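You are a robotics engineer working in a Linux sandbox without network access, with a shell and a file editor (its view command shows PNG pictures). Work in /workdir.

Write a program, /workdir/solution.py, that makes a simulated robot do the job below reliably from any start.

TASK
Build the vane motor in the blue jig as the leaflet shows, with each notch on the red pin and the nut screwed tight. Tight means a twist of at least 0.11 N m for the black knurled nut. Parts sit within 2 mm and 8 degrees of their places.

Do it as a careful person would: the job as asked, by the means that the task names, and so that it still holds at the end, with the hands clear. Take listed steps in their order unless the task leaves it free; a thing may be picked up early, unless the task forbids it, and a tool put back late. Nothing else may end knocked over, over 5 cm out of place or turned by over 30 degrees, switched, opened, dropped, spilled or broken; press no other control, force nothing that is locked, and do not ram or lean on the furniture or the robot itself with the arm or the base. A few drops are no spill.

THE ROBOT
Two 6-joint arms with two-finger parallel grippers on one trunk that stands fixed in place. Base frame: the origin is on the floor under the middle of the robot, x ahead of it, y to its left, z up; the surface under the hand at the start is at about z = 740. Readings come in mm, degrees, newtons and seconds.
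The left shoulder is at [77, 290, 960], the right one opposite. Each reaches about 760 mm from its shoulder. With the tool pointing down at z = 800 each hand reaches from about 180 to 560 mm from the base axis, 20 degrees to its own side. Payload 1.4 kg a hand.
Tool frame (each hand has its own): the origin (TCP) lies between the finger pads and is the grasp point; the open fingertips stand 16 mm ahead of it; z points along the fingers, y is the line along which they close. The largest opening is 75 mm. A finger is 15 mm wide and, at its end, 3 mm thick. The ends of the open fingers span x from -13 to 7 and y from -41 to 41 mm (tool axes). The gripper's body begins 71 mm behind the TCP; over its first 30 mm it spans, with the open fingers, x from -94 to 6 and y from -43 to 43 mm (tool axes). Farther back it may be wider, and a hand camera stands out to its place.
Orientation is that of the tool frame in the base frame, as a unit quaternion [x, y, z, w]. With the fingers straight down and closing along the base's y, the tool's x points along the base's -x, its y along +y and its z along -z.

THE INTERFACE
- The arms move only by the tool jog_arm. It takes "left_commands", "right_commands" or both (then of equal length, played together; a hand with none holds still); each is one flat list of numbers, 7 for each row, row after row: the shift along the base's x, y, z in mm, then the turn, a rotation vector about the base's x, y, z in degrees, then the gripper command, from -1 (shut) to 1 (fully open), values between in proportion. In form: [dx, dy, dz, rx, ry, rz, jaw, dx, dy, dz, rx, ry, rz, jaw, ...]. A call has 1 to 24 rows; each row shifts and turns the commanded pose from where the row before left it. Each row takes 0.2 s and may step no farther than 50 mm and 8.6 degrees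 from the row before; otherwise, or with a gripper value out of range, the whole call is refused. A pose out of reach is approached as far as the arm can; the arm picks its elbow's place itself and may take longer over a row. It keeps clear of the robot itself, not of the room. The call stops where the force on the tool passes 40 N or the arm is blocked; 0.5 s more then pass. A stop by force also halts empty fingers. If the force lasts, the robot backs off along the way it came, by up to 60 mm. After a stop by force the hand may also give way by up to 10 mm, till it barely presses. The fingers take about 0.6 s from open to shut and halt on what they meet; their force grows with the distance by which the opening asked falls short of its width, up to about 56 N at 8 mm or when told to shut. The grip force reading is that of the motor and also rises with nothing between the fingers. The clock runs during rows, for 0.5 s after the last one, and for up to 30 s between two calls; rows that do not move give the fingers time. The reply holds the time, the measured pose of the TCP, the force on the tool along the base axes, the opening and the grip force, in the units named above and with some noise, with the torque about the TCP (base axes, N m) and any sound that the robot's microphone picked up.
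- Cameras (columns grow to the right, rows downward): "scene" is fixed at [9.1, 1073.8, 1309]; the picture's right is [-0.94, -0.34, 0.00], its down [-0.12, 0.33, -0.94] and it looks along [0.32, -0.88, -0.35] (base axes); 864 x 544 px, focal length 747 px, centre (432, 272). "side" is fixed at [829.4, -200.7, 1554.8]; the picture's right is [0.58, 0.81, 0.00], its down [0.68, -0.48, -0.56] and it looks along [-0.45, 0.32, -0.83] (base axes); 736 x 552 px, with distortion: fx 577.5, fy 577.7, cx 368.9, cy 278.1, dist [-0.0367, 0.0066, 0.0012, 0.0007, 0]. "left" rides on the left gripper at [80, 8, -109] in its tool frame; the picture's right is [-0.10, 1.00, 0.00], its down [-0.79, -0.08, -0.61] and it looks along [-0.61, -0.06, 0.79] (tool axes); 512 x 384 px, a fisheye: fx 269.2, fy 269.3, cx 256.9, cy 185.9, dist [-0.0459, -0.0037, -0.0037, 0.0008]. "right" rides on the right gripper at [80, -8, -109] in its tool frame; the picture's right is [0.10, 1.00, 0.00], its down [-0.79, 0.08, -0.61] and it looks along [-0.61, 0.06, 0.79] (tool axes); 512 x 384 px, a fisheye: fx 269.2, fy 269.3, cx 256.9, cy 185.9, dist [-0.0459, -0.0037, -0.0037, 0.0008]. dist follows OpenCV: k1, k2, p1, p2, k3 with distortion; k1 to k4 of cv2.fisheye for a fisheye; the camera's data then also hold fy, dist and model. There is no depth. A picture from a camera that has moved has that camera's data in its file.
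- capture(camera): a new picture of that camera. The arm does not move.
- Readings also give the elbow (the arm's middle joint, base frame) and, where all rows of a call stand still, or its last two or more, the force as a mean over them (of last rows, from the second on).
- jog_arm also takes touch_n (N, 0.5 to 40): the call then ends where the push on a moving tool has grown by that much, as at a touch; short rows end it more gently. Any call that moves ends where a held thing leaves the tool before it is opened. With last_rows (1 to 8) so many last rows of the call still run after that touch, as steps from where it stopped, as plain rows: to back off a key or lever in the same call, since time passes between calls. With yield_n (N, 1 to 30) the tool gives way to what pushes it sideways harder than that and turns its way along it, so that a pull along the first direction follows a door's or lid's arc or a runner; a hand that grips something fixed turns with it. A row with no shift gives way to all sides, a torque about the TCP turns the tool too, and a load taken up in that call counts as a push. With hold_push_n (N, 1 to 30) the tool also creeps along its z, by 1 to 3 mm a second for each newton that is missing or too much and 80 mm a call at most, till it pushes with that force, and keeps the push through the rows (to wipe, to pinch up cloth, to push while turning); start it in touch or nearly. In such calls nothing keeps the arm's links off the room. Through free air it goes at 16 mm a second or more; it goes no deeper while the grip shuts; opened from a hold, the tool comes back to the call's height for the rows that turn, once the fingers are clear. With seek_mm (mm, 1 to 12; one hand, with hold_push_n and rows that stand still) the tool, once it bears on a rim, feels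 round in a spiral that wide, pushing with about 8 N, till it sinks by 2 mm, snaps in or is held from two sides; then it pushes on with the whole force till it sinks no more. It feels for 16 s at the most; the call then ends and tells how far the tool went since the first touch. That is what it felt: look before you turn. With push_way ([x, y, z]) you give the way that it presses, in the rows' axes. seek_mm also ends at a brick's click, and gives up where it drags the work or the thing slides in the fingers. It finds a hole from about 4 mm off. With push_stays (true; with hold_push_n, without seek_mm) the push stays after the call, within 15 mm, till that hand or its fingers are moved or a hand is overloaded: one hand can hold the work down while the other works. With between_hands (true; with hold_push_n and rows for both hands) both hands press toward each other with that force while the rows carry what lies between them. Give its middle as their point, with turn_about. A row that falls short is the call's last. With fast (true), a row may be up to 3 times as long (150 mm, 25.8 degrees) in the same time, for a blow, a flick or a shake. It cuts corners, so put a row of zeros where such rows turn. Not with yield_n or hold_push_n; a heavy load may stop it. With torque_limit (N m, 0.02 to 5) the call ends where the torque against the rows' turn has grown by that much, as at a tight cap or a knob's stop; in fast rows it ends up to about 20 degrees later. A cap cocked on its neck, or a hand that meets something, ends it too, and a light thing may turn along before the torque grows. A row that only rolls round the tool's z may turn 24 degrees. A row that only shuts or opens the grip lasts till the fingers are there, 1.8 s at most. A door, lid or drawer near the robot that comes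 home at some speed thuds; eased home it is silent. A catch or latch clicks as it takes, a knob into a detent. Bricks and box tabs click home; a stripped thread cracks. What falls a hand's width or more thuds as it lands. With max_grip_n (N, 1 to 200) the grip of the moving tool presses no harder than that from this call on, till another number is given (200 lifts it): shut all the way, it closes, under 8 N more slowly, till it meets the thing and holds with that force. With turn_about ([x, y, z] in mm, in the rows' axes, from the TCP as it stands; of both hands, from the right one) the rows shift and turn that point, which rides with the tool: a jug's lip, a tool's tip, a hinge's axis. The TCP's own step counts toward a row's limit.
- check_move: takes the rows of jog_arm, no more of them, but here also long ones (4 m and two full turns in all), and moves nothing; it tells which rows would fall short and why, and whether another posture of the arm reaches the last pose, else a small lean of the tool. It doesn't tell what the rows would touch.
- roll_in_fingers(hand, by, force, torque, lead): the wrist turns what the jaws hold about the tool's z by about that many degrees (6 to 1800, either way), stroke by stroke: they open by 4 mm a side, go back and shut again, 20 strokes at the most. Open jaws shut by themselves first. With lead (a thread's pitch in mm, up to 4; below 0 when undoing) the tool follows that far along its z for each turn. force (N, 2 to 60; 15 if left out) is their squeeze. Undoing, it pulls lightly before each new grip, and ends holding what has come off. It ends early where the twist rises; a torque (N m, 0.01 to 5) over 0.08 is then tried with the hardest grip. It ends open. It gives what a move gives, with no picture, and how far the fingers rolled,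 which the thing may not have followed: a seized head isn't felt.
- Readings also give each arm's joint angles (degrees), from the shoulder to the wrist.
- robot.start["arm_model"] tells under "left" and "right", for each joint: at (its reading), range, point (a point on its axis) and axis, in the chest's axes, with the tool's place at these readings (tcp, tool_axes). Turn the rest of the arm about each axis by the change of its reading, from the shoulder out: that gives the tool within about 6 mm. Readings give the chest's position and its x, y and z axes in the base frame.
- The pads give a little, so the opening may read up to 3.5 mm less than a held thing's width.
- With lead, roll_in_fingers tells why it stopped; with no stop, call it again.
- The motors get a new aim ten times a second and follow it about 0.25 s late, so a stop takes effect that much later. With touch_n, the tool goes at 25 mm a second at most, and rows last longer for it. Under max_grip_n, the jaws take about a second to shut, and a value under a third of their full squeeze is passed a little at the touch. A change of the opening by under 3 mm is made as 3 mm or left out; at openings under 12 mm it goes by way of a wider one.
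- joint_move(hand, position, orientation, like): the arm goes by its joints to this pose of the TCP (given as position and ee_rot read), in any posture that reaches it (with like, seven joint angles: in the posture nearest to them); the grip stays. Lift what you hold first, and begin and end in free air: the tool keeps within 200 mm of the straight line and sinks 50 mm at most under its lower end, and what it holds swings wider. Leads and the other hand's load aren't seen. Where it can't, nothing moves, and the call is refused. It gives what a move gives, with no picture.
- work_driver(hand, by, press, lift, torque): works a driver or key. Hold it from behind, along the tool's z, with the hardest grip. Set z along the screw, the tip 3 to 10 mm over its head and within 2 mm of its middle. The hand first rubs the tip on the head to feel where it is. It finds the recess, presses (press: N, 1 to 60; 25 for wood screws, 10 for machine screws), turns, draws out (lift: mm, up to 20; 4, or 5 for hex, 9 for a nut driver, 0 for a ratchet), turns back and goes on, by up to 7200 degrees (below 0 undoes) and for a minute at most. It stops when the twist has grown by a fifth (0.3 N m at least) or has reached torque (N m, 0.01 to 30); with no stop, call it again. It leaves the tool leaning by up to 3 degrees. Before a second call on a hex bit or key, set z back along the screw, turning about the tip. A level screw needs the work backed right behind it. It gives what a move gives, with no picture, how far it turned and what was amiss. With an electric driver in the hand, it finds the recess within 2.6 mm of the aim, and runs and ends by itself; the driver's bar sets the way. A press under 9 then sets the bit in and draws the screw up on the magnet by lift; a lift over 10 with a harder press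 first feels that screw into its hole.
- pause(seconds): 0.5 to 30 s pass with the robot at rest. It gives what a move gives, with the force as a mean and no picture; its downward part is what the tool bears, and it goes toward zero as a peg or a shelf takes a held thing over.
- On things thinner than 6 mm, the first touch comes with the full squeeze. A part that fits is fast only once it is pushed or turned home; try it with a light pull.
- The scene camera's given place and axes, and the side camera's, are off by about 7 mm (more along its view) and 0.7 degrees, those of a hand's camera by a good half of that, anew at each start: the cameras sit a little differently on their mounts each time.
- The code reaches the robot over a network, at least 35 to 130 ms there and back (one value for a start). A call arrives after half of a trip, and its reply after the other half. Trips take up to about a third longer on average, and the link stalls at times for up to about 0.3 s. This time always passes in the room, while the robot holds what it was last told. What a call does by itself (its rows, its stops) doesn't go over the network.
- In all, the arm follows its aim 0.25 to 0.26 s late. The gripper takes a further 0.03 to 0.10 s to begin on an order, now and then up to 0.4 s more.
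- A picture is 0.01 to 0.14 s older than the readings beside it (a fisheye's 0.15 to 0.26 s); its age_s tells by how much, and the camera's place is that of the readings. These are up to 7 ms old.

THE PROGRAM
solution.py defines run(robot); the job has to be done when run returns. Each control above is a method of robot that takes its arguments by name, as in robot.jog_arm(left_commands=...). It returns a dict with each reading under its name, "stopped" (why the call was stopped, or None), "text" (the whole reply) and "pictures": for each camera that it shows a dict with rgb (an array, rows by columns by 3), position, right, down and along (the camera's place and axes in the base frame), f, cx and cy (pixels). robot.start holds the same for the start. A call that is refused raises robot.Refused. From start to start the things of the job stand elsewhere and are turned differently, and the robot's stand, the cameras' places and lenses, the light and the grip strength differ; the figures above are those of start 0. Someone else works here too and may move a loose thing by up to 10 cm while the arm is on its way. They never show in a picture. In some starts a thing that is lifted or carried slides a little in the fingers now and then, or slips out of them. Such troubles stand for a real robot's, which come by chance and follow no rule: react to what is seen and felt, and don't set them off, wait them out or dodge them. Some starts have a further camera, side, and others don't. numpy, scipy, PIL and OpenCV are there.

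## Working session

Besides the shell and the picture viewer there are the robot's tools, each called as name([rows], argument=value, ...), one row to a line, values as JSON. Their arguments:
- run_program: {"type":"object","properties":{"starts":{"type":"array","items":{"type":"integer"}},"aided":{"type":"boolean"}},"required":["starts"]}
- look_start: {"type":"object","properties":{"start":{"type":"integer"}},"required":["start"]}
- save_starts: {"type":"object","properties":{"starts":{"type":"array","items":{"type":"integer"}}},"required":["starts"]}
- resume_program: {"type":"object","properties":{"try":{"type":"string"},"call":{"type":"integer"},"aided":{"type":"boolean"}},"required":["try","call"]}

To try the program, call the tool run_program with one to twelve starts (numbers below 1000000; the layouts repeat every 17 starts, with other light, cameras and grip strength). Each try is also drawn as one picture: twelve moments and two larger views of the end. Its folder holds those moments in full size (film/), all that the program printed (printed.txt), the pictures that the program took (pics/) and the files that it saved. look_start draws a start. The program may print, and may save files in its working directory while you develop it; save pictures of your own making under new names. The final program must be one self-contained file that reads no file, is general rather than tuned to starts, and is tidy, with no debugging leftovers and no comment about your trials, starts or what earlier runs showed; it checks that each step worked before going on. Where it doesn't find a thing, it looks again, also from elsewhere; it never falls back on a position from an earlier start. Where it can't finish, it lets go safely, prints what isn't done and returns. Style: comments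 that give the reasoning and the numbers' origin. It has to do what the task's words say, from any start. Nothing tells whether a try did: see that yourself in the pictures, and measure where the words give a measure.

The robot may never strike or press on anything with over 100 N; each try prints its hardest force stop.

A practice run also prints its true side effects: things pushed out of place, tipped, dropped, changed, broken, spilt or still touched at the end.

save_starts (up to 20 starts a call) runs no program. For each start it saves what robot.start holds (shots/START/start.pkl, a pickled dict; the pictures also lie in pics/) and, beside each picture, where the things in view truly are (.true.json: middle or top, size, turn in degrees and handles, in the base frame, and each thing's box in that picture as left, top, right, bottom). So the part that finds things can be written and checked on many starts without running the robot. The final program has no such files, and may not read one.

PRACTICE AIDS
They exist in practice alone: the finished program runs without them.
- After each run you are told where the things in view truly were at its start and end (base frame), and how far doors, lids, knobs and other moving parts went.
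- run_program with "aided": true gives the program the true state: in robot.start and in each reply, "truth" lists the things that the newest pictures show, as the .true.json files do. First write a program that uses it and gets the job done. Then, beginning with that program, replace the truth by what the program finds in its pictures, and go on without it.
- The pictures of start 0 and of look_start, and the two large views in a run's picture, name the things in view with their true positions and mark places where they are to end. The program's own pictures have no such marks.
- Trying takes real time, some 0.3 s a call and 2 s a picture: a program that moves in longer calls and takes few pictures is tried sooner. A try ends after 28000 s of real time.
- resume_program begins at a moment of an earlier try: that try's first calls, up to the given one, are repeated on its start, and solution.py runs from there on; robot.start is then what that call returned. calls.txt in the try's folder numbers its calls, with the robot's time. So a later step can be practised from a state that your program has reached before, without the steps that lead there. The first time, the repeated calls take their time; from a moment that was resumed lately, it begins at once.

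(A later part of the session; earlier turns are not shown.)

```bash
cd /workdir && cat src/c_arm.py src/d_bench.py
```

```text
# ---------------------------------------------------------------- the arms

JOINTS = [0, 1, 3, 4, 5, 6]  # of the seven that the robot lists, one is fixed
# How far each joint trails its aim when it comes to rest, measured by small steps.
TRAIL = np.radians([0.2, 0.9, 0.6, 0.5, 0.35, 0.4])
# A pulse of one row moves a joint only when it passes PULSE_START, then by 1/PULSE_GAIN of the rest.
PULSE_START = np.radians([0.6, 1.8, 1.0, 0.4, 0.55, 0.35])
PULSE_GAIN = np.array([1.9, 1.5, 1.5, 2.4, 2.2, 2.2])
STIFFNESS = np.array([80, 80, 80, 40, 10, 10]) * 1000.0  # N mm per radian, from the force readings
SAFE = TABLE + 100  # the tallest thing, the finished motor, stands 88 mm high
# An arm's unknown errors, in this order, and how large each tends to be.
OFFSET, SAG, BASE, EYE = slice(0, 6), slice(6, 12), slice(12, 15), slice(15, 21)
ERROR_SIZES = np.r_[np.radians([2.5] * 6), np.radians([0.01, 0.3, 0.3, 0.6, 0.6, 0.01]) / 100,
                    [8, 5, 5], spread(4, 0.4)]


def worst(twist):
    return max(np.hypot(*twist[:2]), abs(twist[2]), np.linalg.norm(twist[3:]))


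class Arm:
    """One arm: its kinematics, its calibration and its moves, all made in joint angles."""

    def __init__(self, robot, hand):
        self.robot, self.hand = robot, hand
        self.side = 1 if hand == 'left' else -1
        start = robot.start
        model = start['arm_model'][hand]
        chest = pose(start['chest position'], np.array(start['chest axes']).T)
        self.zero = np.radians(model['at'])[JOINTS]
        self.limits = np.radians(model['range'])[JOINTS].T
        self.pivots = carry(chest, model['point'])[JOINTS]
        axes = np.array(model['axis'])[JOINTS] @ chest[:3, :3].T
        self.axes = axes / np.linalg.norm(axes, axis=1)[:, None]
        self.home = chest @ pose(model['tcp'], rotation(rotation_vector(np.array(model['tool_axes']).T)))
        self.mount = inverse(self.home) @ camera_frame(start['pictures'][hand])
        self.errors = np.zeros(len(ERROR_SIZES))
        self.joints, self.aim = self.zero.copy(), self.zero.copy()
        self.bias = np.zeros(6)  # the aim's lead that holds the joints against unmodelled weight
        self.jaw = 1.0
        self.take(start)

    # ---- kinematics as the motors read it

    def chain(self, joints):
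        """The tool's pose, and its twist for a unit turn of each joint."""
        frame, pivots, axes = np.eye(4), [], []
        for pivot, axis, angle in zip(self.pivots, self.axes, joints - self.zero):
            pivots.append(carry(frame, pivot))
            axes.append(frame[:3, :3] @ axis)
            turn = rotation(axis * angle)
            frame = frame @ pose(pivot - turn @ pivot, turn)
        tool = frame @ self.home
        return tool, np.c_[np.cross(axes, tool[:3, 3] - pivots), axes].T

    def solve(self, frame, joints):
        """Joint angles for a pose, starting from the given ones, and whether they reach it."""
        weight = np.array([1, 1, 1, 200, 200, 200])
        for _ in range(20):
            tool, slopes = self.chain(joints)
            error, slopes = gap(tool, frame) * weight, slopes * weight[:, None]
            size = np.linalg.norm(error)
            if size < 0.01:
                return joints, True
            step = np.linalg.solve(slopes.T @ slopes + np.eye(6) * min(100, 5 * size), slopes.T @ error)
            joints = np.clip(joints + step * min(1, 0.6 / np.abs(step).max()), *self.limits)
        return joints, False

    # ---- kinematics as it truly is

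    def levers(self, joints):
        """The lever of the hand's weight about each joint; the weight sits 100 mm behind the TCP."""
        tool, slopes = self.chain(joints)
        return -(slopes[:3] + np.cross(slopes[3:].T, -100 * tool[:3, 2]).T)[2]

    def true_joints(self, joints):
        joints = joints + self.errors[OFFSET]
        return joints + self.errors[SAG] * self.levers(joints)

    def truly(self, joints):
        return pose(self.errors[BASE]) @ self.chain(self.true_joints(joints))[0]

    def eye(self):
        """The camera in the tool frame."""
        return moved(self.mount, self.errors[EYE])

    def tool(self):
        return self.truly(self.joints)

    def joints_for(self, frame, margin=0.0):
        """The readings at which the tool is truly there, or None if it cannot be.

        The elbow stays bent by 15 degrees: a straighter arm cannot be steered along its length.
        """
        way = frame[:2, 3] - self.pivots[0, :2]
        azimuth = np.degrees(np.arctan2(way[1], way[0]))
        yaw = yaw_of(frame @ np.diag([-1.0, 1, -1, 1]))
        if np.linalg.norm(way) > 720 or abs(wrapped(yaw - azimuth)) > 130:
            return None
        guess = np.radians([-self.side * azimuth, 40, 75, 60, 90, self.side * wrapped(yaw - azimuth)])
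        joints, reached = self.solve(pose(-self.errors[BASE]) @ frame, guess)
        joints = joints - self.errors[SAG] * self.levers(joints) - self.errors[OFFSET]
        low = np.maximum(self.limits[0], np.radians([-180, -180, 15, -180, 0, -180]))
        room = min((joints - low).min(), (self.limits[1] - joints).min())
        return joints if reached and room > np.radians(margin) else None

    def reaching(self, frame):
        """Like joints_for, but where the pose is too far or high the wrist comes toward the shoulder."""
        way = np.r_[frame[:2, 3] - self.pivots[0, :2], 0]
        axis = np.cross(way, UP) / np.linalg.norm(way)
        for tilt in np.radians(np.r_[0:6:0.5, 6:45:3]):
            joints = self.joints_for(moved(frame, np.r_[0, 0, 0, tilt * axis]), 1.0)
            if joints is not None:
                return joints
        raise Trouble(f'the {self.hand} arm cannot reach {frame[:3, 3].round()}')

    def slopes_at(self, point):
        """The twist of a point of the tool for a unit turn of each joint."""
        tool, slopes = self.chain(self.true_joints(self.joints))
        return lever(tool[:3, :3] @ point) @ slopes

    # ---- moves

    def take(self, reply):
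        """Keeps the readings of a reply: the angles, good to 0.06 degrees, refined by the pose."""
        self.reply = reply
        x, y, z, w = reply[self.hand + '_ee_rot']
        way = np.array([x, y, z])
        turn = 2 * np.arctan2(np.linalg.norm(way), w) * way / np.linalg.norm(way)
        listed = np.radians(reply[self.hand + '_joint angles'])[JOINTS]
        tool, slopes = self.chain(listed)
        weight = np.radians(0.06) / spread(0.15, 0.06)
        error = gap(tool, pose(reply[self.hand + '_position'], rotation(turn))) * weight
        slopes = slopes * weight[:, None]
        self.joints = listed + np.linalg.solve(slopes.T @ slopes + np.eye(6), slopes.T @ error)
        self.opening = reply[self.hand + '_grip_width']

    def send(self, aims, **options):
        """Plays joint aims, one for each row, as the steps of the pose that jog_arm takes."""
        for first in range(0, len(aims), 24):
            rows, last = [], self.chain(self.aim)[0]
            for aim in aims[first:first + 24]:
                self.aim = np.clip(aim, *self.limits)
                frame = self.chain(self.aim)[0]
                step, last = gap(last, frame), frame
                rows += [*step[:3], *np.degrees(step[3:]), self.jaw]
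            self.take(self.robot.jog_arm(**{self.hand + '_commands': np.array(rows).tolist()}, **options))
            if self.reply['stopped'] or 'out of reach' in self.reply['text']:
                raise Trouble(f"the {self.hand} arm fell short ({self.reply['stopped']})")

    def glide(self, path, speed=150, rest=2):
        """Follows joint waypoints at up to speed (mm/s) and 35 degrees a second, easing in and out."""
        path = np.array([self.aim, *path])
        rows = []
        for start, end in zip(path, path[1:]):
            twist = self.chain((start + end) / 2)[1] @ (end - start)
            rows.append(max(np.linalg.norm(twist[:3]) / (0.2 * speed),
                            np.degrees(np.linalg.norm(twist[3:])) / 7, 1e-3))
        marks = np.r_[0, np.cumsum(rows)]
        count = int(marks[-1] + 2) if marks[-1] < 4 else int(marks[-1] + 4)
        pace = np.minimum(np.minimum(np.arange(count) + 1, count - np.arange(count)), 3)
        at = np.cumsum(pace) / pace.sum() * marks[-1]
        aims = np.stack([np.interp(at, marks, column) for column in path.T], 1)
        self.send([*aims, *[path[-1]] * rest])

    def follow(self, path, speed=150):
        """Goes through joint waypoints, each joint's aim leading by what it trails."""
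        path = np.array([self.joints, *path])
        steps = np.diff(path, axis=0)
        lead = self.bias + TRAIL * np.tanh(3 * steps / TRAIL)
        self.glide([path[0] + lead[0], *(path[1:] + lead)], speed)
        # A joint that was running at the end shows by its miss how far off its bias is.
        running = np.abs(steps[-1]) > 1.5 * TRAIL
        self.bias += 0.15 * running * np.clip(path[-1] - self.joints, -0.015, 0.015)
        LOG.notes.append(('follow', steps[-1], path[-1] - self.joints, self.bias.copy()))  # DEBUG

    def line(self, goal, speed=80):
        """Moves the tool straight to a pose."""
        self.follow(self.straight(self.tool(), goal), speed)

    def straight(self, start, goal):
        twist = gap(start, goal)
        count = int(np.linalg.norm(twist[:3]) / 20) + 1
        return [self.reaching(moved(start, twist * (k + 1) / count)) for k in range(count)]

    def travel(self, goal, hang=0.0):
        """Goes up to the safe height, across by the joints and down. hang: of a load, under the tips."""
        level = SAFE + 18 + hang
        start = self.tool()
        over = raised(goal, max(0, level - goal[2, 3]))
        if apart(start, goal) < 12 and np.linalg.norm(gap(start, goal)[3:]) < 0.15:
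            return self.line(goal)
        path = self.straight(start, raised(start, max(0, level - start[2, 3])))
        first, last = path[-1], self.reaching(over)
        for share in np.linspace(0, 1, 9)[1:]:
            joints = first + share * (last - first)
            between = self.truly(joints)
            path.append(joints if between[2, 3] > level - 3
                        else self.reaching(raised(between, level - between[2, 3])))
        self.follow(path + self.straight(over, goal) * int(over[2, 3] > goal[2, 3]))

    def settle(self, goal, point=(0, 0, 16), within=(0.5, 0.8, 1.0), tries=6):
        """Taps the joints until a point of the tool is within (level mm, height mm, degrees) of its goal.

        Friction makes a slow push end in a jump of millimetres; a short pulse moves by tenths.
        """
        scale = 1 / spread(np.array(within)[[0, 0, 1]], within[2])
        for attempt in range(tries + 1):
            error = gap(self.tool() @ pose(point), goal @ pose(point)) * scale
            if worst(error) < 1 or attempt == tries:
                print('      settle', attempt, (error / scale * [1, 1, 1, 57.3, 57.3, 57.3]).round(2), np.degrees(self.bias).round(1))  # DEBUG
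                return attempt < tries
            slopes = self.slopes_at(point) * scale[:, None]
            # The wrist steps most evenly and the shoulder least, so as few joints as will do are used.
            for used in ([3, 4, 5], [0, 3, 4, 5], [1, 3, 4, 5], [0, 1, 3, 4, 5], [0, 1, 2, 3, 4, 5]):
                step = np.zeros(6)
                step[used] = np.linalg.lstsq(slopes[:, used], error, rcond=0.02)[0]
                if worst(error - slopes @ step) < 0.8:
                    break
            wanted = self.joints + np.clip(step, -0.02, 0.02)
            pulse = PULSE_START * np.tanh(step / 0.0007) + (PULSE_GAIN - 1) * np.clip(step, -0.015, 0.015)
            self.send([wanted + self.bias + pulse, wanted + self.bias, wanted + self.bias])
            LOG.notes.append(('pulse', step, pulse, wanted - self.joints))  # DEBUG

    def pushing(self, force, point):
        """The lead of the joints' aims that makes a point of the tool push with this force (N)."""
        give = self.slopes_at(point)[:3].T @ force / STIFFNESS
        return self.bias + give + TRAIL * np.tanh(4 * give / TRAIL)

    def relax(self):
        """Takes all strain off the joints, so that nothing jumps when the fingers open."""
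        self.send([self.joints + self.bias] * 2)

    def set_jaw(self, opening):
        """Sets the opening for the next rows; the 75 mm span the command's range in proportion."""
        self.jaw = opening / 37.5 - 1

    def grip(self, opening):
        self.set_jaw(opening)
        self.send([self.aim] * 4)

    def look(self):
        return Picture(self, self.robot.capture(camera=self.hand)['pictures'][self.hand])


# ---------------------------------------------------------------- finding things, and calibrating on the jig

CELL = 1.5  # of the maps of the bench
GRID = np.stack(np.meshgrid(np.arange(100, 760, CELL), np.arange(-440, 440, CELL), [0.0],
                            indexing='ij'), -1)[:, :, 0]
ON_BENCH = spread([6, 6, 1.5], [0.5, 0.5, 6])  # doubt about a thing that stands on the bench


def ring(inner, outer, length=0, yaw=0):
    """A kernel that averages over a ring, or with a length over a band round a line."""
    line = np.arange(-int((outer + length / 2) / CELL), int((outer + length / 2) / CELL) + 1) * CELL
    place = (line[:, None] + 1j * line) * np.exp(-1j * np.radians(yaw))
    distance = np.hypot(np.maximum(np.abs(place.real) - length / 2, 0), place.imag)
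    kernel = (distance >= inner) & (distance <= outer)
    return np.float32(kernel / kernel.sum()), np.angle(place)


class Map:
    """A picture laid onto the level plane at some height over the bench.

    Colours are logarithms relative to the green bench's, so light and colour cast drop out.
    """

    def __init__(self, picture, height):
        pixels = picture.project(GRID + UP * (TABLE + height))
        self.rgb = sample(picture.rgb, pixels)
        # What lies far off or at a slant is too coarse to count much.
        far = np.linalg.norm(GRID + UP * TABLE - picture.camera[:3, 3], axis=2)
        self.weight = sample(picture.free, pixels) * np.float32(np.minimum(300 / far, 1) ** 4)
        colour = np.log(self.rgb + 8)
        near = self.weight > 0.5 * self.weight.max()
        if near.any():
            green = 2 * colour[..., 1] - colour[..., 0] - colour[..., 2]
            colour -= np.median(colour[near & (green >= np.percentile(green[near], 75))], axis=0)
        self.light = colour.mean(2)
        self.warm = colour[..., 0] - colour[..., 2]
        self.bare = np.float32((self.light < 0.45) & (np.abs(self.warm) < 0.2))
        self.edges = edge_field(self.rgb, 0.8)

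    def mean(self, layer, *band):
        kernel = ring(*band)[0]
        seen = self.weight > 0
        return (cv2.filter2D(layer * seen, -1, kernel)
                / np.maximum(cv2.filter2D(np.float32(seen), -1, kernel), 0.6))

    def circle(self, radius):
        """Near 1 at the middle of a circular edge of this radius."""
        kernel, angle = ring(radius - CELL / 2, radius + CELL / 2)
        edges = self.edges * (self.weight > 0)[..., None]
        return -(cv2.filter2D(edges[..., 0], -1, np.float32(kernel * np.cos(2 * angle)))
                 - cv2.filter2D(edges[..., 1], -1, np.float32(kernel * np.sin(2 * angle))))


# For each shape: the height of its top face, and how much each place of a map looks like it.
# The rotor's slots are edges that run across a circle of 14 mm, and so count below zero.
LOOKS = {
    JIG: (15, lambda m: ramp(m.mean(m.warm, 50, 75) - m.mean(m.warm, 0, 40), 0.1, 1.5)),
    HOLDER: (15, lambda m: np.max([m.mean(m.light, 0, 20, 145, yaw) - m.mean(np.abs(m.light), 34, 44, 145, yaw)
                                   for yaw in range(0, 180, 12)], axis=0) * 1.5),
    LOWER_PLATE: (10, lambda m: m.circle(29) * ramp(m.mean(m.warm, 17, 26), 0.1, 0.4)),
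    BEARING: (8, lambda m: m.circle(14) * ramp(m.mean(m.warm, 8.5, 11.5) - m.mean(m.warm, 17, 22), 0, 0.2)
              * ramp(m.mean(m.warm, 17, 25), 0.6, 0.3)),
    CYLINDER: (24, lambda m: (m.circle(29) + cv2.dilate(m.circle(22.4), np.ones((3, 3)))) / 2
               * ramp(m.mean(np.abs(m.warm), 17, 27), 0.5, 0.2)),
    ROTOR: (49.5, lambda m: (m.circle(19.7) - m.circle(14)) * ramp(np.abs(m.mean(m.warm, 8, 18)), 0.6, 0.3)),
    NUT: (16, lambda m: m.circle(13.4) * ramp(m.mean(m.light, 0, 12), 0.1, -0.4)),
}
LOOKS[UPPER_PLATE] = LOOKS[LOWER_PLATE]


def candidates(shape, pictures, count, taken=()):
    """The places that look most like the shape in all the pictures together."""
    height, likeness = LOOKS[shape]
    score = weight = 0
    for picture in pictures:
        view = Map(picture, height)
        like = likeness(view)
        if shape.radius < 30:  # the leaflet's drawings of parts have no bench round them
            like = like * ramp(view.mean(view.bare, 32, 48), 0.15, 0.4)
        # The widening lets pictures agree that are a few millimetres at odds.
        score = score + cv2.dilate(np.float32(like), np.ones((3, 3))) * view.weight
        weight = weight + view.weight
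    score = cv2.GaussianBlur(score / (weight + 0.3), (0, 0), 1.2)
    for thing in taken:
        if thing.frame[2, 3] < TABLE + 2:
            score[thing.shape.covers(carry(inverse(thing.frame), GRID))] = 0
    places = []
    while len(places) < count and score.max() > 0.1:
        place = GRID.reshape(-1, 3)[score.argmax()]
        places.append((score.max(), upright(*place[:2], TABLE)))
        score[np.linalg.norm(GRID - place, axis=2) < min(1.6 * shape.radius, 70)] = 0
    return places


class Calibration:
    """Works out both arms' errors, and the jig's place, from pictures of the jig and the fingers."""

    def __init__(self, arms):
        self.arms, self.jig, self.sightings = arms, None, []

    def add(self, picture, fit, of_jig):
        seen = inverse(picture.camera) @ fit.frame
        # Neighbouring samples err alike, hence 1.5 pixels where each is good to a fifth.
        noise = 1.5 ** 2 * np.linalg.inv(fit.information + np.diag(1 / spread(50, 20) ** 2))
        self.sightings.append((picture.arm, picture.joints, seen, noise, of_jig))
        for _ in range(2 if len(self.sightings) > 12 else 4):
            self.improve()
        picture.locate()

    def improve(self):
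        """One Gauss-Newton step for the errors of both arms and the jig's x, y and yaw."""
        size = len(ERROR_SIZES)
        prior = 1 / np.r_[ERROR_SIZES, ERROR_SIZES, 100, 100, 1] ** 2
        normal = np.diag(prior)
        pull = -prior * np.r_[self.arms[0].errors, self.arms[1].errors, 0, 0, 0]
        for arm, joints, seen, noise, of_jig in self.sightings:
            tool = arm.truly(joints)
            camera = tool @ arm.eye()
            thing = camera @ seen
            slopes = np.zeros((6, len(prior)))
            own = slopes[:, size * self.arms.index(arm):]
            own[:, EYE] = lever(thing[:3, 3] - camera[:3, 3]) @ np.kron(np.eye(2), tool[:3, :3])
            if of_jig:
                turns = lever(thing[:3, 3] - tool[:3, 3]) @ arm.chain(arm.true_joints(joints))[1]
                own[:, OFFSET], own[:, SAG], own[:3, BASE] = turns, turns * arm.levers(joints), np.eye(3)
                slopes[[0, 1, 5], [-3, -2, -1]] = -1
                noise = noise + np.radians(0.15) ** 2 * turns @ turns.T  # the joints' play
            error = gap(thing, self.jig if of_jig else tool)
            weight = np.linalg.inv(noise + np.diag(spread(0.25, 0.1) ** 2))
            normal += slopes.T @ weight @ slopes
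            pull += slopes.T @ weight @ error
        step = np.linalg.solve(normal, pull)
        for arm, change in zip(self.arms, (step[:size], step[size:-3])):
            arm.errors = arm.errors + change
        if self.jig is not None:
            self.jig = moved(self.jig, np.r_[step[-3:-1], 0, 0, 0, step[-1]])

    def see_fingers(self, picture):
        """The open fingers' outline tells where the camera sits on the hand."""
        picture.locate()
        fits = [Fit(picture.fingers, picture.tool @ pose((x, y, 0)), [picture], spread(4, 0.5), reach=6)
                for x in (-3, 0, 3) for y in (-3, 0, 3)]
        fit = max(fits, key=lambda f: f.support)
        if fit.support > 0.6:
            self.add(picture, fit, False)
        return fit

    def see_jig(self, picture, guesses, blockers=()):
        """Fits the jig where the arm's errors are still large; it must show its red pin."""
        picture.locate()
        fits = [Fit(JIG, guess, [picture], spread(15, 3), blockers=blockers, reach=6) for guess in guesses]
        fit = max(fits, key=lambda f: f.support)
        pin = picture.colours(carry(fit.frame, [[*RED_PIN, z] for z in range(30, 62, 4)]))
        red = (pin[:, 0] > 1.15 * pin[:, 1]).mean()
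        if fit.count < 200 or fit.support < 0.5 or red < 0.3:
            return None
        if self.jig is None:
            self.jig = upright(*fit.frame[:2, 3], TABLE, yaw_of(fit.frame))
        self.add(picture, fit, True)
        return fit

    def seek_jig(self, picture):
        """Looks for the jig anywhere in one picture, or near its place once that is known."""
        picture.locate()
        if self.jig is not None:
            known = any(arm is picture.arm and of_jig for arm, *_, of_jig in self.sightings)
            if picture.shows(carry(self.jig, JIG.points)).mean() < 0.5:
                return None
            return self.see_jig(picture, search(JIG, self.jig, [picture], 14 if known else 50, 2.5,
                                                (0,) if known else (-5, 0, 5))[:2])
        for _, place in candidates(JIG, [picture], 2):
            found = search(JIG, place, [picture], 15, 2.5, range(0, 180, 5))[:2]
            fit = self.see_jig(picture, [f @ upright(0, 0, 0, yaw) for f in found for yaw in (0, 180)])
            if fit:
                return fit
        return None
```

```bash
cd /workdir && cat src/e_plan.py src/f_survey.py src/g_job.py
```

```text
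# ---------------------------------------------------------------- planning the grips

class Part:
    """How a shape is held.

    width: across the fingers. tips: how far the fingertips stay over its foot.
    period: the turn after which it is the same again (0 if it is round).
    """

    def __init__(self, width, tips, period):
        self.width, self.tips, self.period = width, tips, period
        self.open = min(75, width + 14)


PARTS = {BEARING: Part(28, 3, 0), LOWER_PLATE: Part(58, 3, 360), UPPER_PLATE: Part(58, 3, 360),
         CYLINDER: Part(58, 12, 360), ROTOR: Part(39.4, 34, 90), VANE: Part(4, 14, 180),
         NUT: Part(26.8, 7, 0)}
LEANS = (0, 8, 16, 24, 30, 36)  # beyond these the camera comes down among the parts


class Grip:
    """An arm, and the tool's pose in the frame of the thing that it holds."""

    def __init__(self, arm, shape, yaw, lean, across):
        """across: where the thing's axis crosses the fingertips' edge, along the tool's x."""
        self.arm, self.shape, self.lean = arm, shape, lean
        axes = tool_axes(yaw, lean)
        tip = axes @ [across, 0, 16]
        corner = axes @ [Fingers.FRONT, 0, 16]
        self.hold = pose([-tip[0], -tip[1], PARTS[shape].tips - corner[2]], axes)

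    def cost(self, frame, rises, opening, obstacles, margin=3.0):
        """How awkward it is to hold the thing there and at these heights over it; inf if it can't be."""
        tool = frame @ self.hold
        cost = 0
        for rise in rises[::-1]:
            joints = self.arm.joints_for(raised(tool, rise), margin)
            if joints is None:
                return np.inf
            room = np.degrees(np.minimum(joints - self.arm.limits[0], self.arm.limits[1] - joints))
            cost = max(cost, ramp(room[2], 50, 15) + ramp(room.min(), 10, 3))
        tips = frame[2, 3] + rises[0] + PARTS[self.shape].tips
        near = obstacles[(obstacles[:, 2] > tips) & (np.linalg.norm(obstacles - tool[:3, 3], axis=1) < 200)]
        near = carry(inverse(raised(tool, rises[0])), np.r_[near, [[0, 0, 0]]])
        clear = min(Fingers(width).clearance(near) for width in (opening, PARTS[self.shape].width))
        return np.inf if clear < 1.5 else cost + 3 * ramp(clear, 6, 1.5)


class Seat:
    """Where a thing is to go, with three heights over that place.

    clear: its foot passes over all that is near. gate: it meets a close fit. loose: it is let go.
    """

    def __init__(self, frame, clear=0.0, gate=0.0, loose=0.0):
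        self.frame, self.clear, self.gate, self.loose = frame, clear, gate, loose

    def at(self, frame):
        return Seat(frame, self.clear, self.gate, self.loose)

    def span(self):
        return self.loose, self.clear + 6


class Way:
    """One move of a thing: the grip, and the seat, turned the way that the thing arrives."""

    def __init__(self, cost, thing=None, grip=None, seat=None):
        self.cost, self.thing, self.grip, self.seat = cost, thing, grip, seat


def best_way(arms, thing, seat, obstacles, limit=np.inf):
    """The least awkward way to take the thing to the seat in one go."""
    shape, part, best = thing.shape, PARTS[thing.shape], Way(limit)
    yaws = (0, 180) if shape is VANE else range(0, 360, 6)
    for lean in LEANS:
        # A round thing touches each finger along one upright line. A leaning finger reaches
        # lowest with its front corner, so that line is brought nearer to it. A flat vane can
        # be held by either corner, which keeps the fingers away from the rotor's shaft.
        for across in (3, -3) if shape is VANE else (1 + lean / 12,):
            for arm in arms:
                if lean / 20 >= best.cost:
                    break
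                grips = [Grip(arm, shape, yaw, lean, across) for yaw in yaws]
                takes = [lean / 20 + grip.cost(thing.frame, (0, 20), part.open, obstacles)
                         + 0.2 * np.abs((thing.frame @ grip.hold)[0, 1]) for grip in grips]
                for k in np.argsort(takes)[:None if part.period else 1]:
                    for turn in range(0, 360, part.period or 6):
                        if takes[k] < best.cost:
                            frame = seat.frame @ upright(0, 0, 0, turn)
                            cost = takes[k] + grips[k].cost(frame, seat.span(), part.width + 6, obstacles)
                            if cost < best.cost:
                                best = Way(cost, thing, grips[k], seat.at(frame))
    return best if best.grip else Way(np.inf)


# ---------------------------------------------------------------- what lies where

# Poses from which the left hand sees its half of the bench: x, y, z, yaw and lean.
# They keep clear of a leaflet that stands as near as 500 mm. The right hand's are mirrored.
OVERVIEWS = ((250, 180, 950, 0, 0), (370, 160, 940, -10, 5), (450, 140, 930, -15, 15), (400, 60, 930, -35, 15))
PARKED = (250, 330, 950, 0, 0)
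LOOSE = (HOLDER, LOWER_PLATE, UPPER_PLATE, BEARING, BEARING, CYLINDER, ROTOR, NUT)


def own_pose(arm, x, y, z, yaw, lean):
    return pose((x, y * arm.side, z), tool_axes(yaw * arm.side, lean))


def best_views(thing, pictures, count):
    """The pictures that show most of a thing from nearest by."""
    def merit(picture):
        shown = picture.shows(carry(thing.frame, thing.shape.points)).mean()
        return shown ** 2 / np.linalg.norm(picture.camera[:3, 3] - thing.frame[:3, 3]) ** 2
    return sorted(pictures, key=merit)[::-1][:count]


def locate(shape, guess, picture, span, turned=True, blockers=()):
    """Fits a thing that stands on the bench within span of the guess, at any yaw if it may have turned."""
    period = 360 if shape is HOLDER else PARTS[shape].period
    step = max(1.2, np.linalg.norm(picture.camera[:3, 3] - guess[:3, 3]) / 130)
    rough = range(0, period, 5 if shape is HOLDER else 15) if turned and shape in (HOLDER, ROTOR) else (0,)
    fit = max((Fit(shape, frame, [picture], ON_BENCH, blockers=blockers)
               for frame in search(shape, guess, [picture], span, step, rough)[:3]), key=lambda f: f.support)
    if turned and period == 360 and shape is not HOLDER:
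        fit = max((Fit(shape, frame, [picture], ON_BENCH, blockers=blockers)
                   for frame in search(shape, fit.frame, [picture], 2, 1, range(0, 360, 3), 400)[:3]),
                  key=lambda f: f.support)
    return fit


class Bench:
    """Keeps the jig, the parts in it, and the loose things."""

    def __init__(self, arms):
        self.arms, self.calibration = arms, Calibration(arms)
        self.loose, self.built, self.back = [], [], 0.0

    def stack(self, jig):
        """The parts built in so far, for a pose of the jig."""
        return [Thing(part.shape, jig @ part.frame) for part in self.built]

    def things(self, but=None):
        jig = self.calibration.jig
        return [Thing(JIG, jig), *self.stack(jig), *(t for t in self.loose if t is not but)]

    def obstacles(self, but=None):
        """Points on all things, and on a wall that stands and leans as the leaflet may."""
        wall = [[self.back + 0.73 * height, y, TABLE + height]
                for height in range(0, 260, 10) for y in range(-300, 300, 15)]
        return np.concatenate([carry(t.frame, t.shape.seen_from(np.array([300, 0, 3000.0]))[0])
                               for t in self.things(but)] + [wall])

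    def park(self, arm):
        if apart(arm.tool(), own_pose(arm, *PARKED)) > 40:
            arm.travel(own_pose(arm, *PARKED))

    def call(self, arm):
        """Makes room for one arm to work."""
        self.park(self.arms[arm is self.arms[0]])

    def overview(self, arm):
        self.call(arm)
        arm.set_jaw(75)
        pictures = []
        for view in OVERVIEWS:
            arm.travel(own_pose(arm, *view))
            pictures.append(arm.look())
        return pictures

    def calibrate(self, arm):
        """Takes pictures of the fingers and the jig from many sides; returns them all."""
        pictures = self.overview(arm)
        for picture in pictures:
            self.calibration.see_fingers(picture)
        for picture in pictures[::-1]:
            self.calibration.seek_jig(picture)
        if self.calibration.jig is None:
            return pictures
        for view in self.views_of(arm, raised(self.calibration.jig, 20), 4):
            arm.travel(view)
            pictures.append(arm.look())
            fit = self.calibration.seek_jig(pictures[-1])
            print('  jig view', view[:3, 3].round(), fit and (fit.count, round(fit.support, 2), gap(fit.frame, self.calibration.jig)[:3].round(1)))  # DEBUG
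        return pictures

    def views_of(self, arm, target, count):
        """Poses at a safe height that show the target beside the fingertips, from far-apart sides."""
        views = []
        for yaw in range(-135, 136, 15):
            for lean in (0, 15, 30):
                axes = tool_axes(yaw, lean)
                eye, sight = axes @ arm.mount[:3, 3], axes @ [-0.37, 0, 0.93]
                distance = (SAFE + 30 + eye[2] - target[2, 3]) / -sight[2]
                view = pose(target[:3, 3] - distance * sight - eye, axes)
                if arm.joints_for(view, 6) is not None:
                    views.append((yaw, lean, view))
        chosen = views[:1]
        while len(chosen) < min(count, len(views)):
            chosen.append(max(views, key=lambda v: min(np.hypot(v[0] - c[0], 2 * (v[1] - c[1])) for c in chosen)))
        return [view for *_, view in sorted(chosen, key=lambda v: v[0])]

    def spot(self, shape, pictures, but=None):
        """The thing of this shape that the pictures show best and that is not known yet."""
        best, others = (0.2, None), self.things(but)
        for score, place in candidates(shape, pictures, 3, others):
            fits = [locate(shape, place, picture, 20 if shape is HOLDER else 6, blockers=others)
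                    for picture in best_views(Thing(shape, place), pictures, 2)]
            # From afar a bearing's rings blur into one another, but no other thing has their colours.
            merit = score + (score if shape is BEARING else np.mean([f.support for f in fits])) - 0.5
            if shape is LOWER_PLATE or shape is UPPER_PLATE:
                merit += (1 if shape is UPPER_PLATE else -1) * (self.pocket(fits[0].frame, pictures) - 0.5)
            print('   ', shape.name, place[:2, 3], round(score, 2), [(round(f.support, 2), round(yaw_of(f.frame))) for f in fits], round(merit, 2))  # DEBUG
            if merit > best[0]:
                fit = max(fits, key=lambda f: f.support)
                best = merit, fit.frame if fit.support > 0.6 else place
        return best[1]

    @staticmethod
    def pocket(frame, pictures):
        """How well the rim of a bearing pocket shows on a plate."""
        return np.mean([Fit(UPPER_PLATE, frame, [picture], ON_BENCH).support_of(3)
                        for picture in best_views(Thing(UPPER_PLATE, frame), pictures, 3)])

    def survey(self):
        """Calibrates both arms and finds every loose thing."""
        pictures = [picture for arm in self.arms for picture in self.calibrate(arm)]
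        if self.calibration.jig is None:
            raise Trouble('the jig is not in sight')
        for picture in pictures:
            picture.locate()
        for shape in LOOSE:
            frame = self.spot(shape, pictures)
            if frame is None:
                raise Trouble(f'the {shape.name} is not in sight')
            self.loose.append(Thing(shape, upright(*frame[:2, 3], TABLE, yaw_of(frame))))
        self.holder = self.loose[0]
        for seat in VANE_SEATS:
            self.loose.append(Thing(VANE, self.holder.frame @ seat))
            self.loose[-1].seat = seat
        # The leaflet stands behind everything; its foot is taken to be 15 mm beyond the farthest thing.
        self.back = 15 + max(carry(t.frame, t.shape.points)[:, 0].max() for t in self.things())


# ---------------------------------------------------------------- the job

def stacked(height, clear, gate, loose=0.0):
    """A seat on the jig's axis, from heights over the bench."""
    return Seat(upright(0, 0, height), clear - height, gate - height, loose)


# The leaflet's order. The posts end at 67, the rotor's body at 57.5, its shaft at 70.5, its thread at 84.
STEPS = [(BEARING, stacked(20, 67, 24, 1.5)), (LOWER_PLATE, stacked(24, 67, 67)), (ROTOR, stacked(8, 34, 34)),
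         (CYLINDER, stacked(34, 84, 67)), *[(VANE, None)] * 4, (UPPER_PLATE, stacked(58, 84, 70.5)),
         (BEARING, stacked(64, 84, 70.5)), (NUT, stacked(72, 84, 84, 10))]


def report(twist):  # DEBUG
    return (twist * [1, 1, 1, 57.3, 57.3, 57.3]).round(1)  # DEBUG


class Hand:
    """One arm's dealings with one thing: taking it, carrying it and seating it."""

    def __init__(self, bench, way):
        self.bench, self.thing, self.grip, self.seat = bench, way.thing, way.grip, way.seat
        self.arm, self.shape, self.part = way.grip.arm, way.thing.shape, PARTS[way.thing.shape]
        self.held = inverse(self.grip.hold)  # the thing in the tool frame
        self.jig = bench.calibration.jig

    def sight(self, span):
        """Looks at the thing where it stands."""
        picture, thing = self.arm.look(), self.thing
        if self.shape is VANE:
            holder = self.bench.holder
            fit = locate(HOLDER, holder.frame, picture, span, False)
            holder.frame = fit.frame
            frame = fit.frame @ thing.seat
        else:
            fit = locate(self.shape, thing.frame, picture, span, span > 4, self.bench.things(thing))
            frame = fit.frame
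        turn = wrapped(yaw_of(frame) - yaw_of(thing.frame), self.part.period) if self.part.period else 0
        frame = upright(*frame[:3, 3], yaw_of(thing.frame) + turn)
        print('   sight', fit.count, round(fit.support, 2), report(gap(thing.frame, frame)), 'z', round(frame[2, 3], 1))  # DEBUG
        if fit.support < 0.5:
            raise Trouble(f'the {self.shape.name} is not where it was')
        thing.frame = frame

    def take(self):
        arm, hold = self.arm, self.grip.hold
        self.bench.call(arm)
        arm.set_jaw(75)
        arm.travel(raised(self.thing.frame @ hold, SAFE - TABLE - self.part.tips))
        self.sight(12)
        arm.set_jaw(self.part.open)
        arm.line(raised(self.thing.frame @ hold, self.shape.high[2] - self.part.tips + 8))
        self.sight(5)
        arm.settle(raised(self.thing.frame @ hold, self.shape.high[2] - self.part.tips + 8), within=(2, 4, 1.5))
        arm.line(raised(self.thing.frame @ hold, 1.5), 40)
        self.sight(3)
        arm.settle(self.thing.frame @ hold, within=(0.8, 0.7, 0.8))
        before = inverse(arm.tool()) @ self.thing.frame
        arm.grip(0)
        self.held = before
        self.held[1, 3] = 0
        print('   gripped', arm.opening, arm.reply[arm.hand + '_finger_force'], report(gap(inverse(hold), before)))  # DEBUG
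        self.see_held(arm.look())
        arm.line(raised(arm.tool(), 20), 40)
        self.see_held(arm.look())

    def see_held(self, picture):
        """Measures how the thing sits in the fingers. It can slide along the pads and swing between them."""
        if not self.part.width - 4.5 < self.arm.opening < self.part.width + 2:
            raise Trouble(f'the {self.shape.name} is not in the fingers')
        doubt = spread([1, 0.5, 0.7], [0.7, 2, 1.5])
        fit = Fit(self.shape, picture.tool @ self.held, [picture], doubt, picture.tool[:3, :3])
        held = inverse(picture.tool) @ fit.frame
        print('   held', fit.count, round(fit.support, 2), report(gap(self.held, held)), 'total', report(gap(inverse(self.grip.hold), held)))  # DEBUG
        LOG.notes.append(('held', len(LOG.log), self.shape.name, inverse(picture.camera) @ fit.frame))  # DEBUG
        self.held = held

    def see_jig(self, picture, holding=True):
        blockers = self.bench.stack(self.jig) + [Thing(self.shape, picture.tool @ self.held)] * holding
        fit = Fit(JIG, self.jig, [picture], spread(3, 0.7), blockers=blockers, reach=6)
        print('   jig', fit.count, round(fit.support, 2), report(gap(self.jig, fit.frame)), 'tilt', round(tilt_of(fit.frame), 2))  # DEBUG
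        LOG.notes.append(('jig', len(LOG.log), 'jig', inverse(picture.camera) @ fit.frame))  # DEBUG
        self.jig = fit.frame

    def target(self, rise):
        """The tool's pose that holds the thing this far over its seat."""
        return self.jig @ raised(self.place, rise) @ inverse(self.held)

    def miss(self):
        """How far the thing is from its seat, as a twist."""
        return gap(self.jig @ self.place, self.arm.tool() @ self.held)

    def align(self, rise, level):
        for attempt in range(5):
            picture = self.arm.look()
            self.see_held(picture)
            self.see_jig(picture)
            miss = self.miss()
            print('  align', round(rise, 1), report(miss))  # DEBUG
            if np.hypot(*miss[:2]) < level and abs(miss[2] - rise) < 2 * level + 0.5 and np.abs(miss[3:]).max() < 0.03:
                return
            self.arm.settle(self.target(rise), self.held[:3, 3], (0.6 * level, 2 * level, 1.2))

    def wiggle(self, force):
        """Presses lightly and circles, until the thing sinks or has roamed 2 mm."""
        arm, point = self.arm, self.held[:3, 3]
        start = self.miss()
        for side in (1.0, 1.5, 2.0, 2.6, 3.3):
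            centre = arm.reaching(self.target(self.miss()[2]))
            ring = [centre + arm.pushing([side * np.cos(a), side * np.sin(a), -force], point)
                    for a in np.arange(1, 11) * np.pi / 4]
            arm.send(ring)
            miss = self.miss()
            print('    wiggle', side, report(miss), arm.reply[arm.hand + '_ft_force'])  # DEBUG
            if miss[2] < start[2] - 2 or miss[2] < self.seat.loose + 0.7:
                return True
        return False

    def lower(self):
        arm = self.arm
        while (rise := self.miss()[2]) > self.seat.loose + 0.7:
            goal = max(rise - 7, self.seat.loose - 0.7)
            arm.line(self.target(goal), 20)
            print('  lower', round(goal, 1), report(self.miss()), arm.reply[arm.hand + '_ft_force'])  # DEBUG
            if self.miss()[2] > max(rise - 2, self.seat.loose + 0.7):
                self.see_held(arm.look())  # DEBUG
                if not self.wiggle(4):
                    return False
        return True

    def put(self):
        arm, seat = self.arm, self.seat
        self.place = inverse(self.jig) @ seat.frame
        arm.travel(self.target(seat.clear + 8), self.part.tips)
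        self.align(seat.clear + 8, 1.5)
        for attempt in range(4):
            arm.line(self.target(seat.gate + 2), 30)
            self.align(seat.gate + 2, 0.5)
            if self.lower():
                break
            arm.line(self.target(seat.gate + 5), 30)
        else:
            raise Trouble(f'the {self.shape.name} does not go in')
        picture = arm.look()
        self.see_held(picture)
        self.see_jig(picture)
        print('  in', report(self.miss()))  # DEBUG
        if self.shape is NUT:
            return
        arm.relax()
        arm.grip(self.part.width + 9)
        arm.line(raised(arm.tool(), self.shape.high[2] - self.part.tips + 10), 40)
        arm.grip(75)
        picture = arm.look()
        self.see_jig(picture, False)
        fit = Fit(self.shape, self.jig @ self.place, [picture], spread([1, 1, 3], [2, 2, 5]),
                  blockers=[Thing(JIG, self.jig), *self.bench.stack(self.jig)])
        print('  placed', fit.count, round(fit.support, 2), report(gap(self.jig @ self.place, fit.frame)))  # DEBUG
        LOG.notes.append(('placed', len(LOG.log), self.shape.name, inverse(picture.camera) @ fit.frame))  # DEBUG
        self.bench.loose.remove(self.thing)
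        self.bench.built.append(Thing(self.shape, inverse(self.jig) @ fit.frame if self.shape is ROTOR else self.place))


class Job:
    def __init__(self, robot):
        self.arms = [Arm(robot, hand) for hand in ('left', 'right')]
        self.bench = Bench(self.arms)

    def plan(self, shape, seat):
        bench, jig = self.bench, self.bench.calibration.jig
        things = [thing for thing in bench.loose if thing.shape is shape]
        if shape is VANE:
            rotor = bench.built[2].frame
            slots = [rotor @ upright(0, 0, 26.2, yaw) @ upright(14.7, 0, 0) for yaw in range(0, 360, 90)]
            seats = [Seat(jig @ slot, 23.3, 23.3, 16.5) for slot in slots
                     if all(apart(slot, part.frame) > 5 for part in bench.built)]
        else:
            seats = [seat.at(jig @ seat.frame)]
        ways = [[best_way(self.arms, thing, seat, bench.obstacles(thing)) for seat in seats] for thing in things]
        order = min(itertools.permutations(range(len(things)), len(seats)),
                    key=lambda order: sum(min(ways[t][s].cost, 20) for s, t in enumerate(order)))
        way = min((ways[t][s] for s, t in enumerate(order)), key=lambda way: way.cost)
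        if way.grip is None:
            raise Trouble(f'no arm can bring the {shape.name} to the jig')
        return way

    def build(self):
        if not self.bench.loose:
            self.bench.survey()
        while len(self.bench.built) < len(STEPS):
            checkpoint(self)  # DEBUG
            way = self.plan(*STEPS[len(self.bench.built)])
            print('==', way.thing.shape.name, 'call', len(LOG.log), way.grip.arm.hand, 'lean', way.grip.lean, 'cost', round(way.cost, 1), 'at', way.thing.frame[:2, 3].round(), 'yaws', [round(yaw_of(f @ way.grip.hold @ np.diag([-1, 1, -1, 1.]))) for f in (way.thing.frame, way.seat.frame)])  # DEBUG
            hand = Hand(self.bench, way)
            hand.take()
            hand.put()
            if way.thing.shape is NUT:
                break


def run(robot):
    job = Job(robot) if not RESUME else resumed(robot)
    try:
        job.build()
    except Trouble as trouble:
        print('Not done:', trouble)
```

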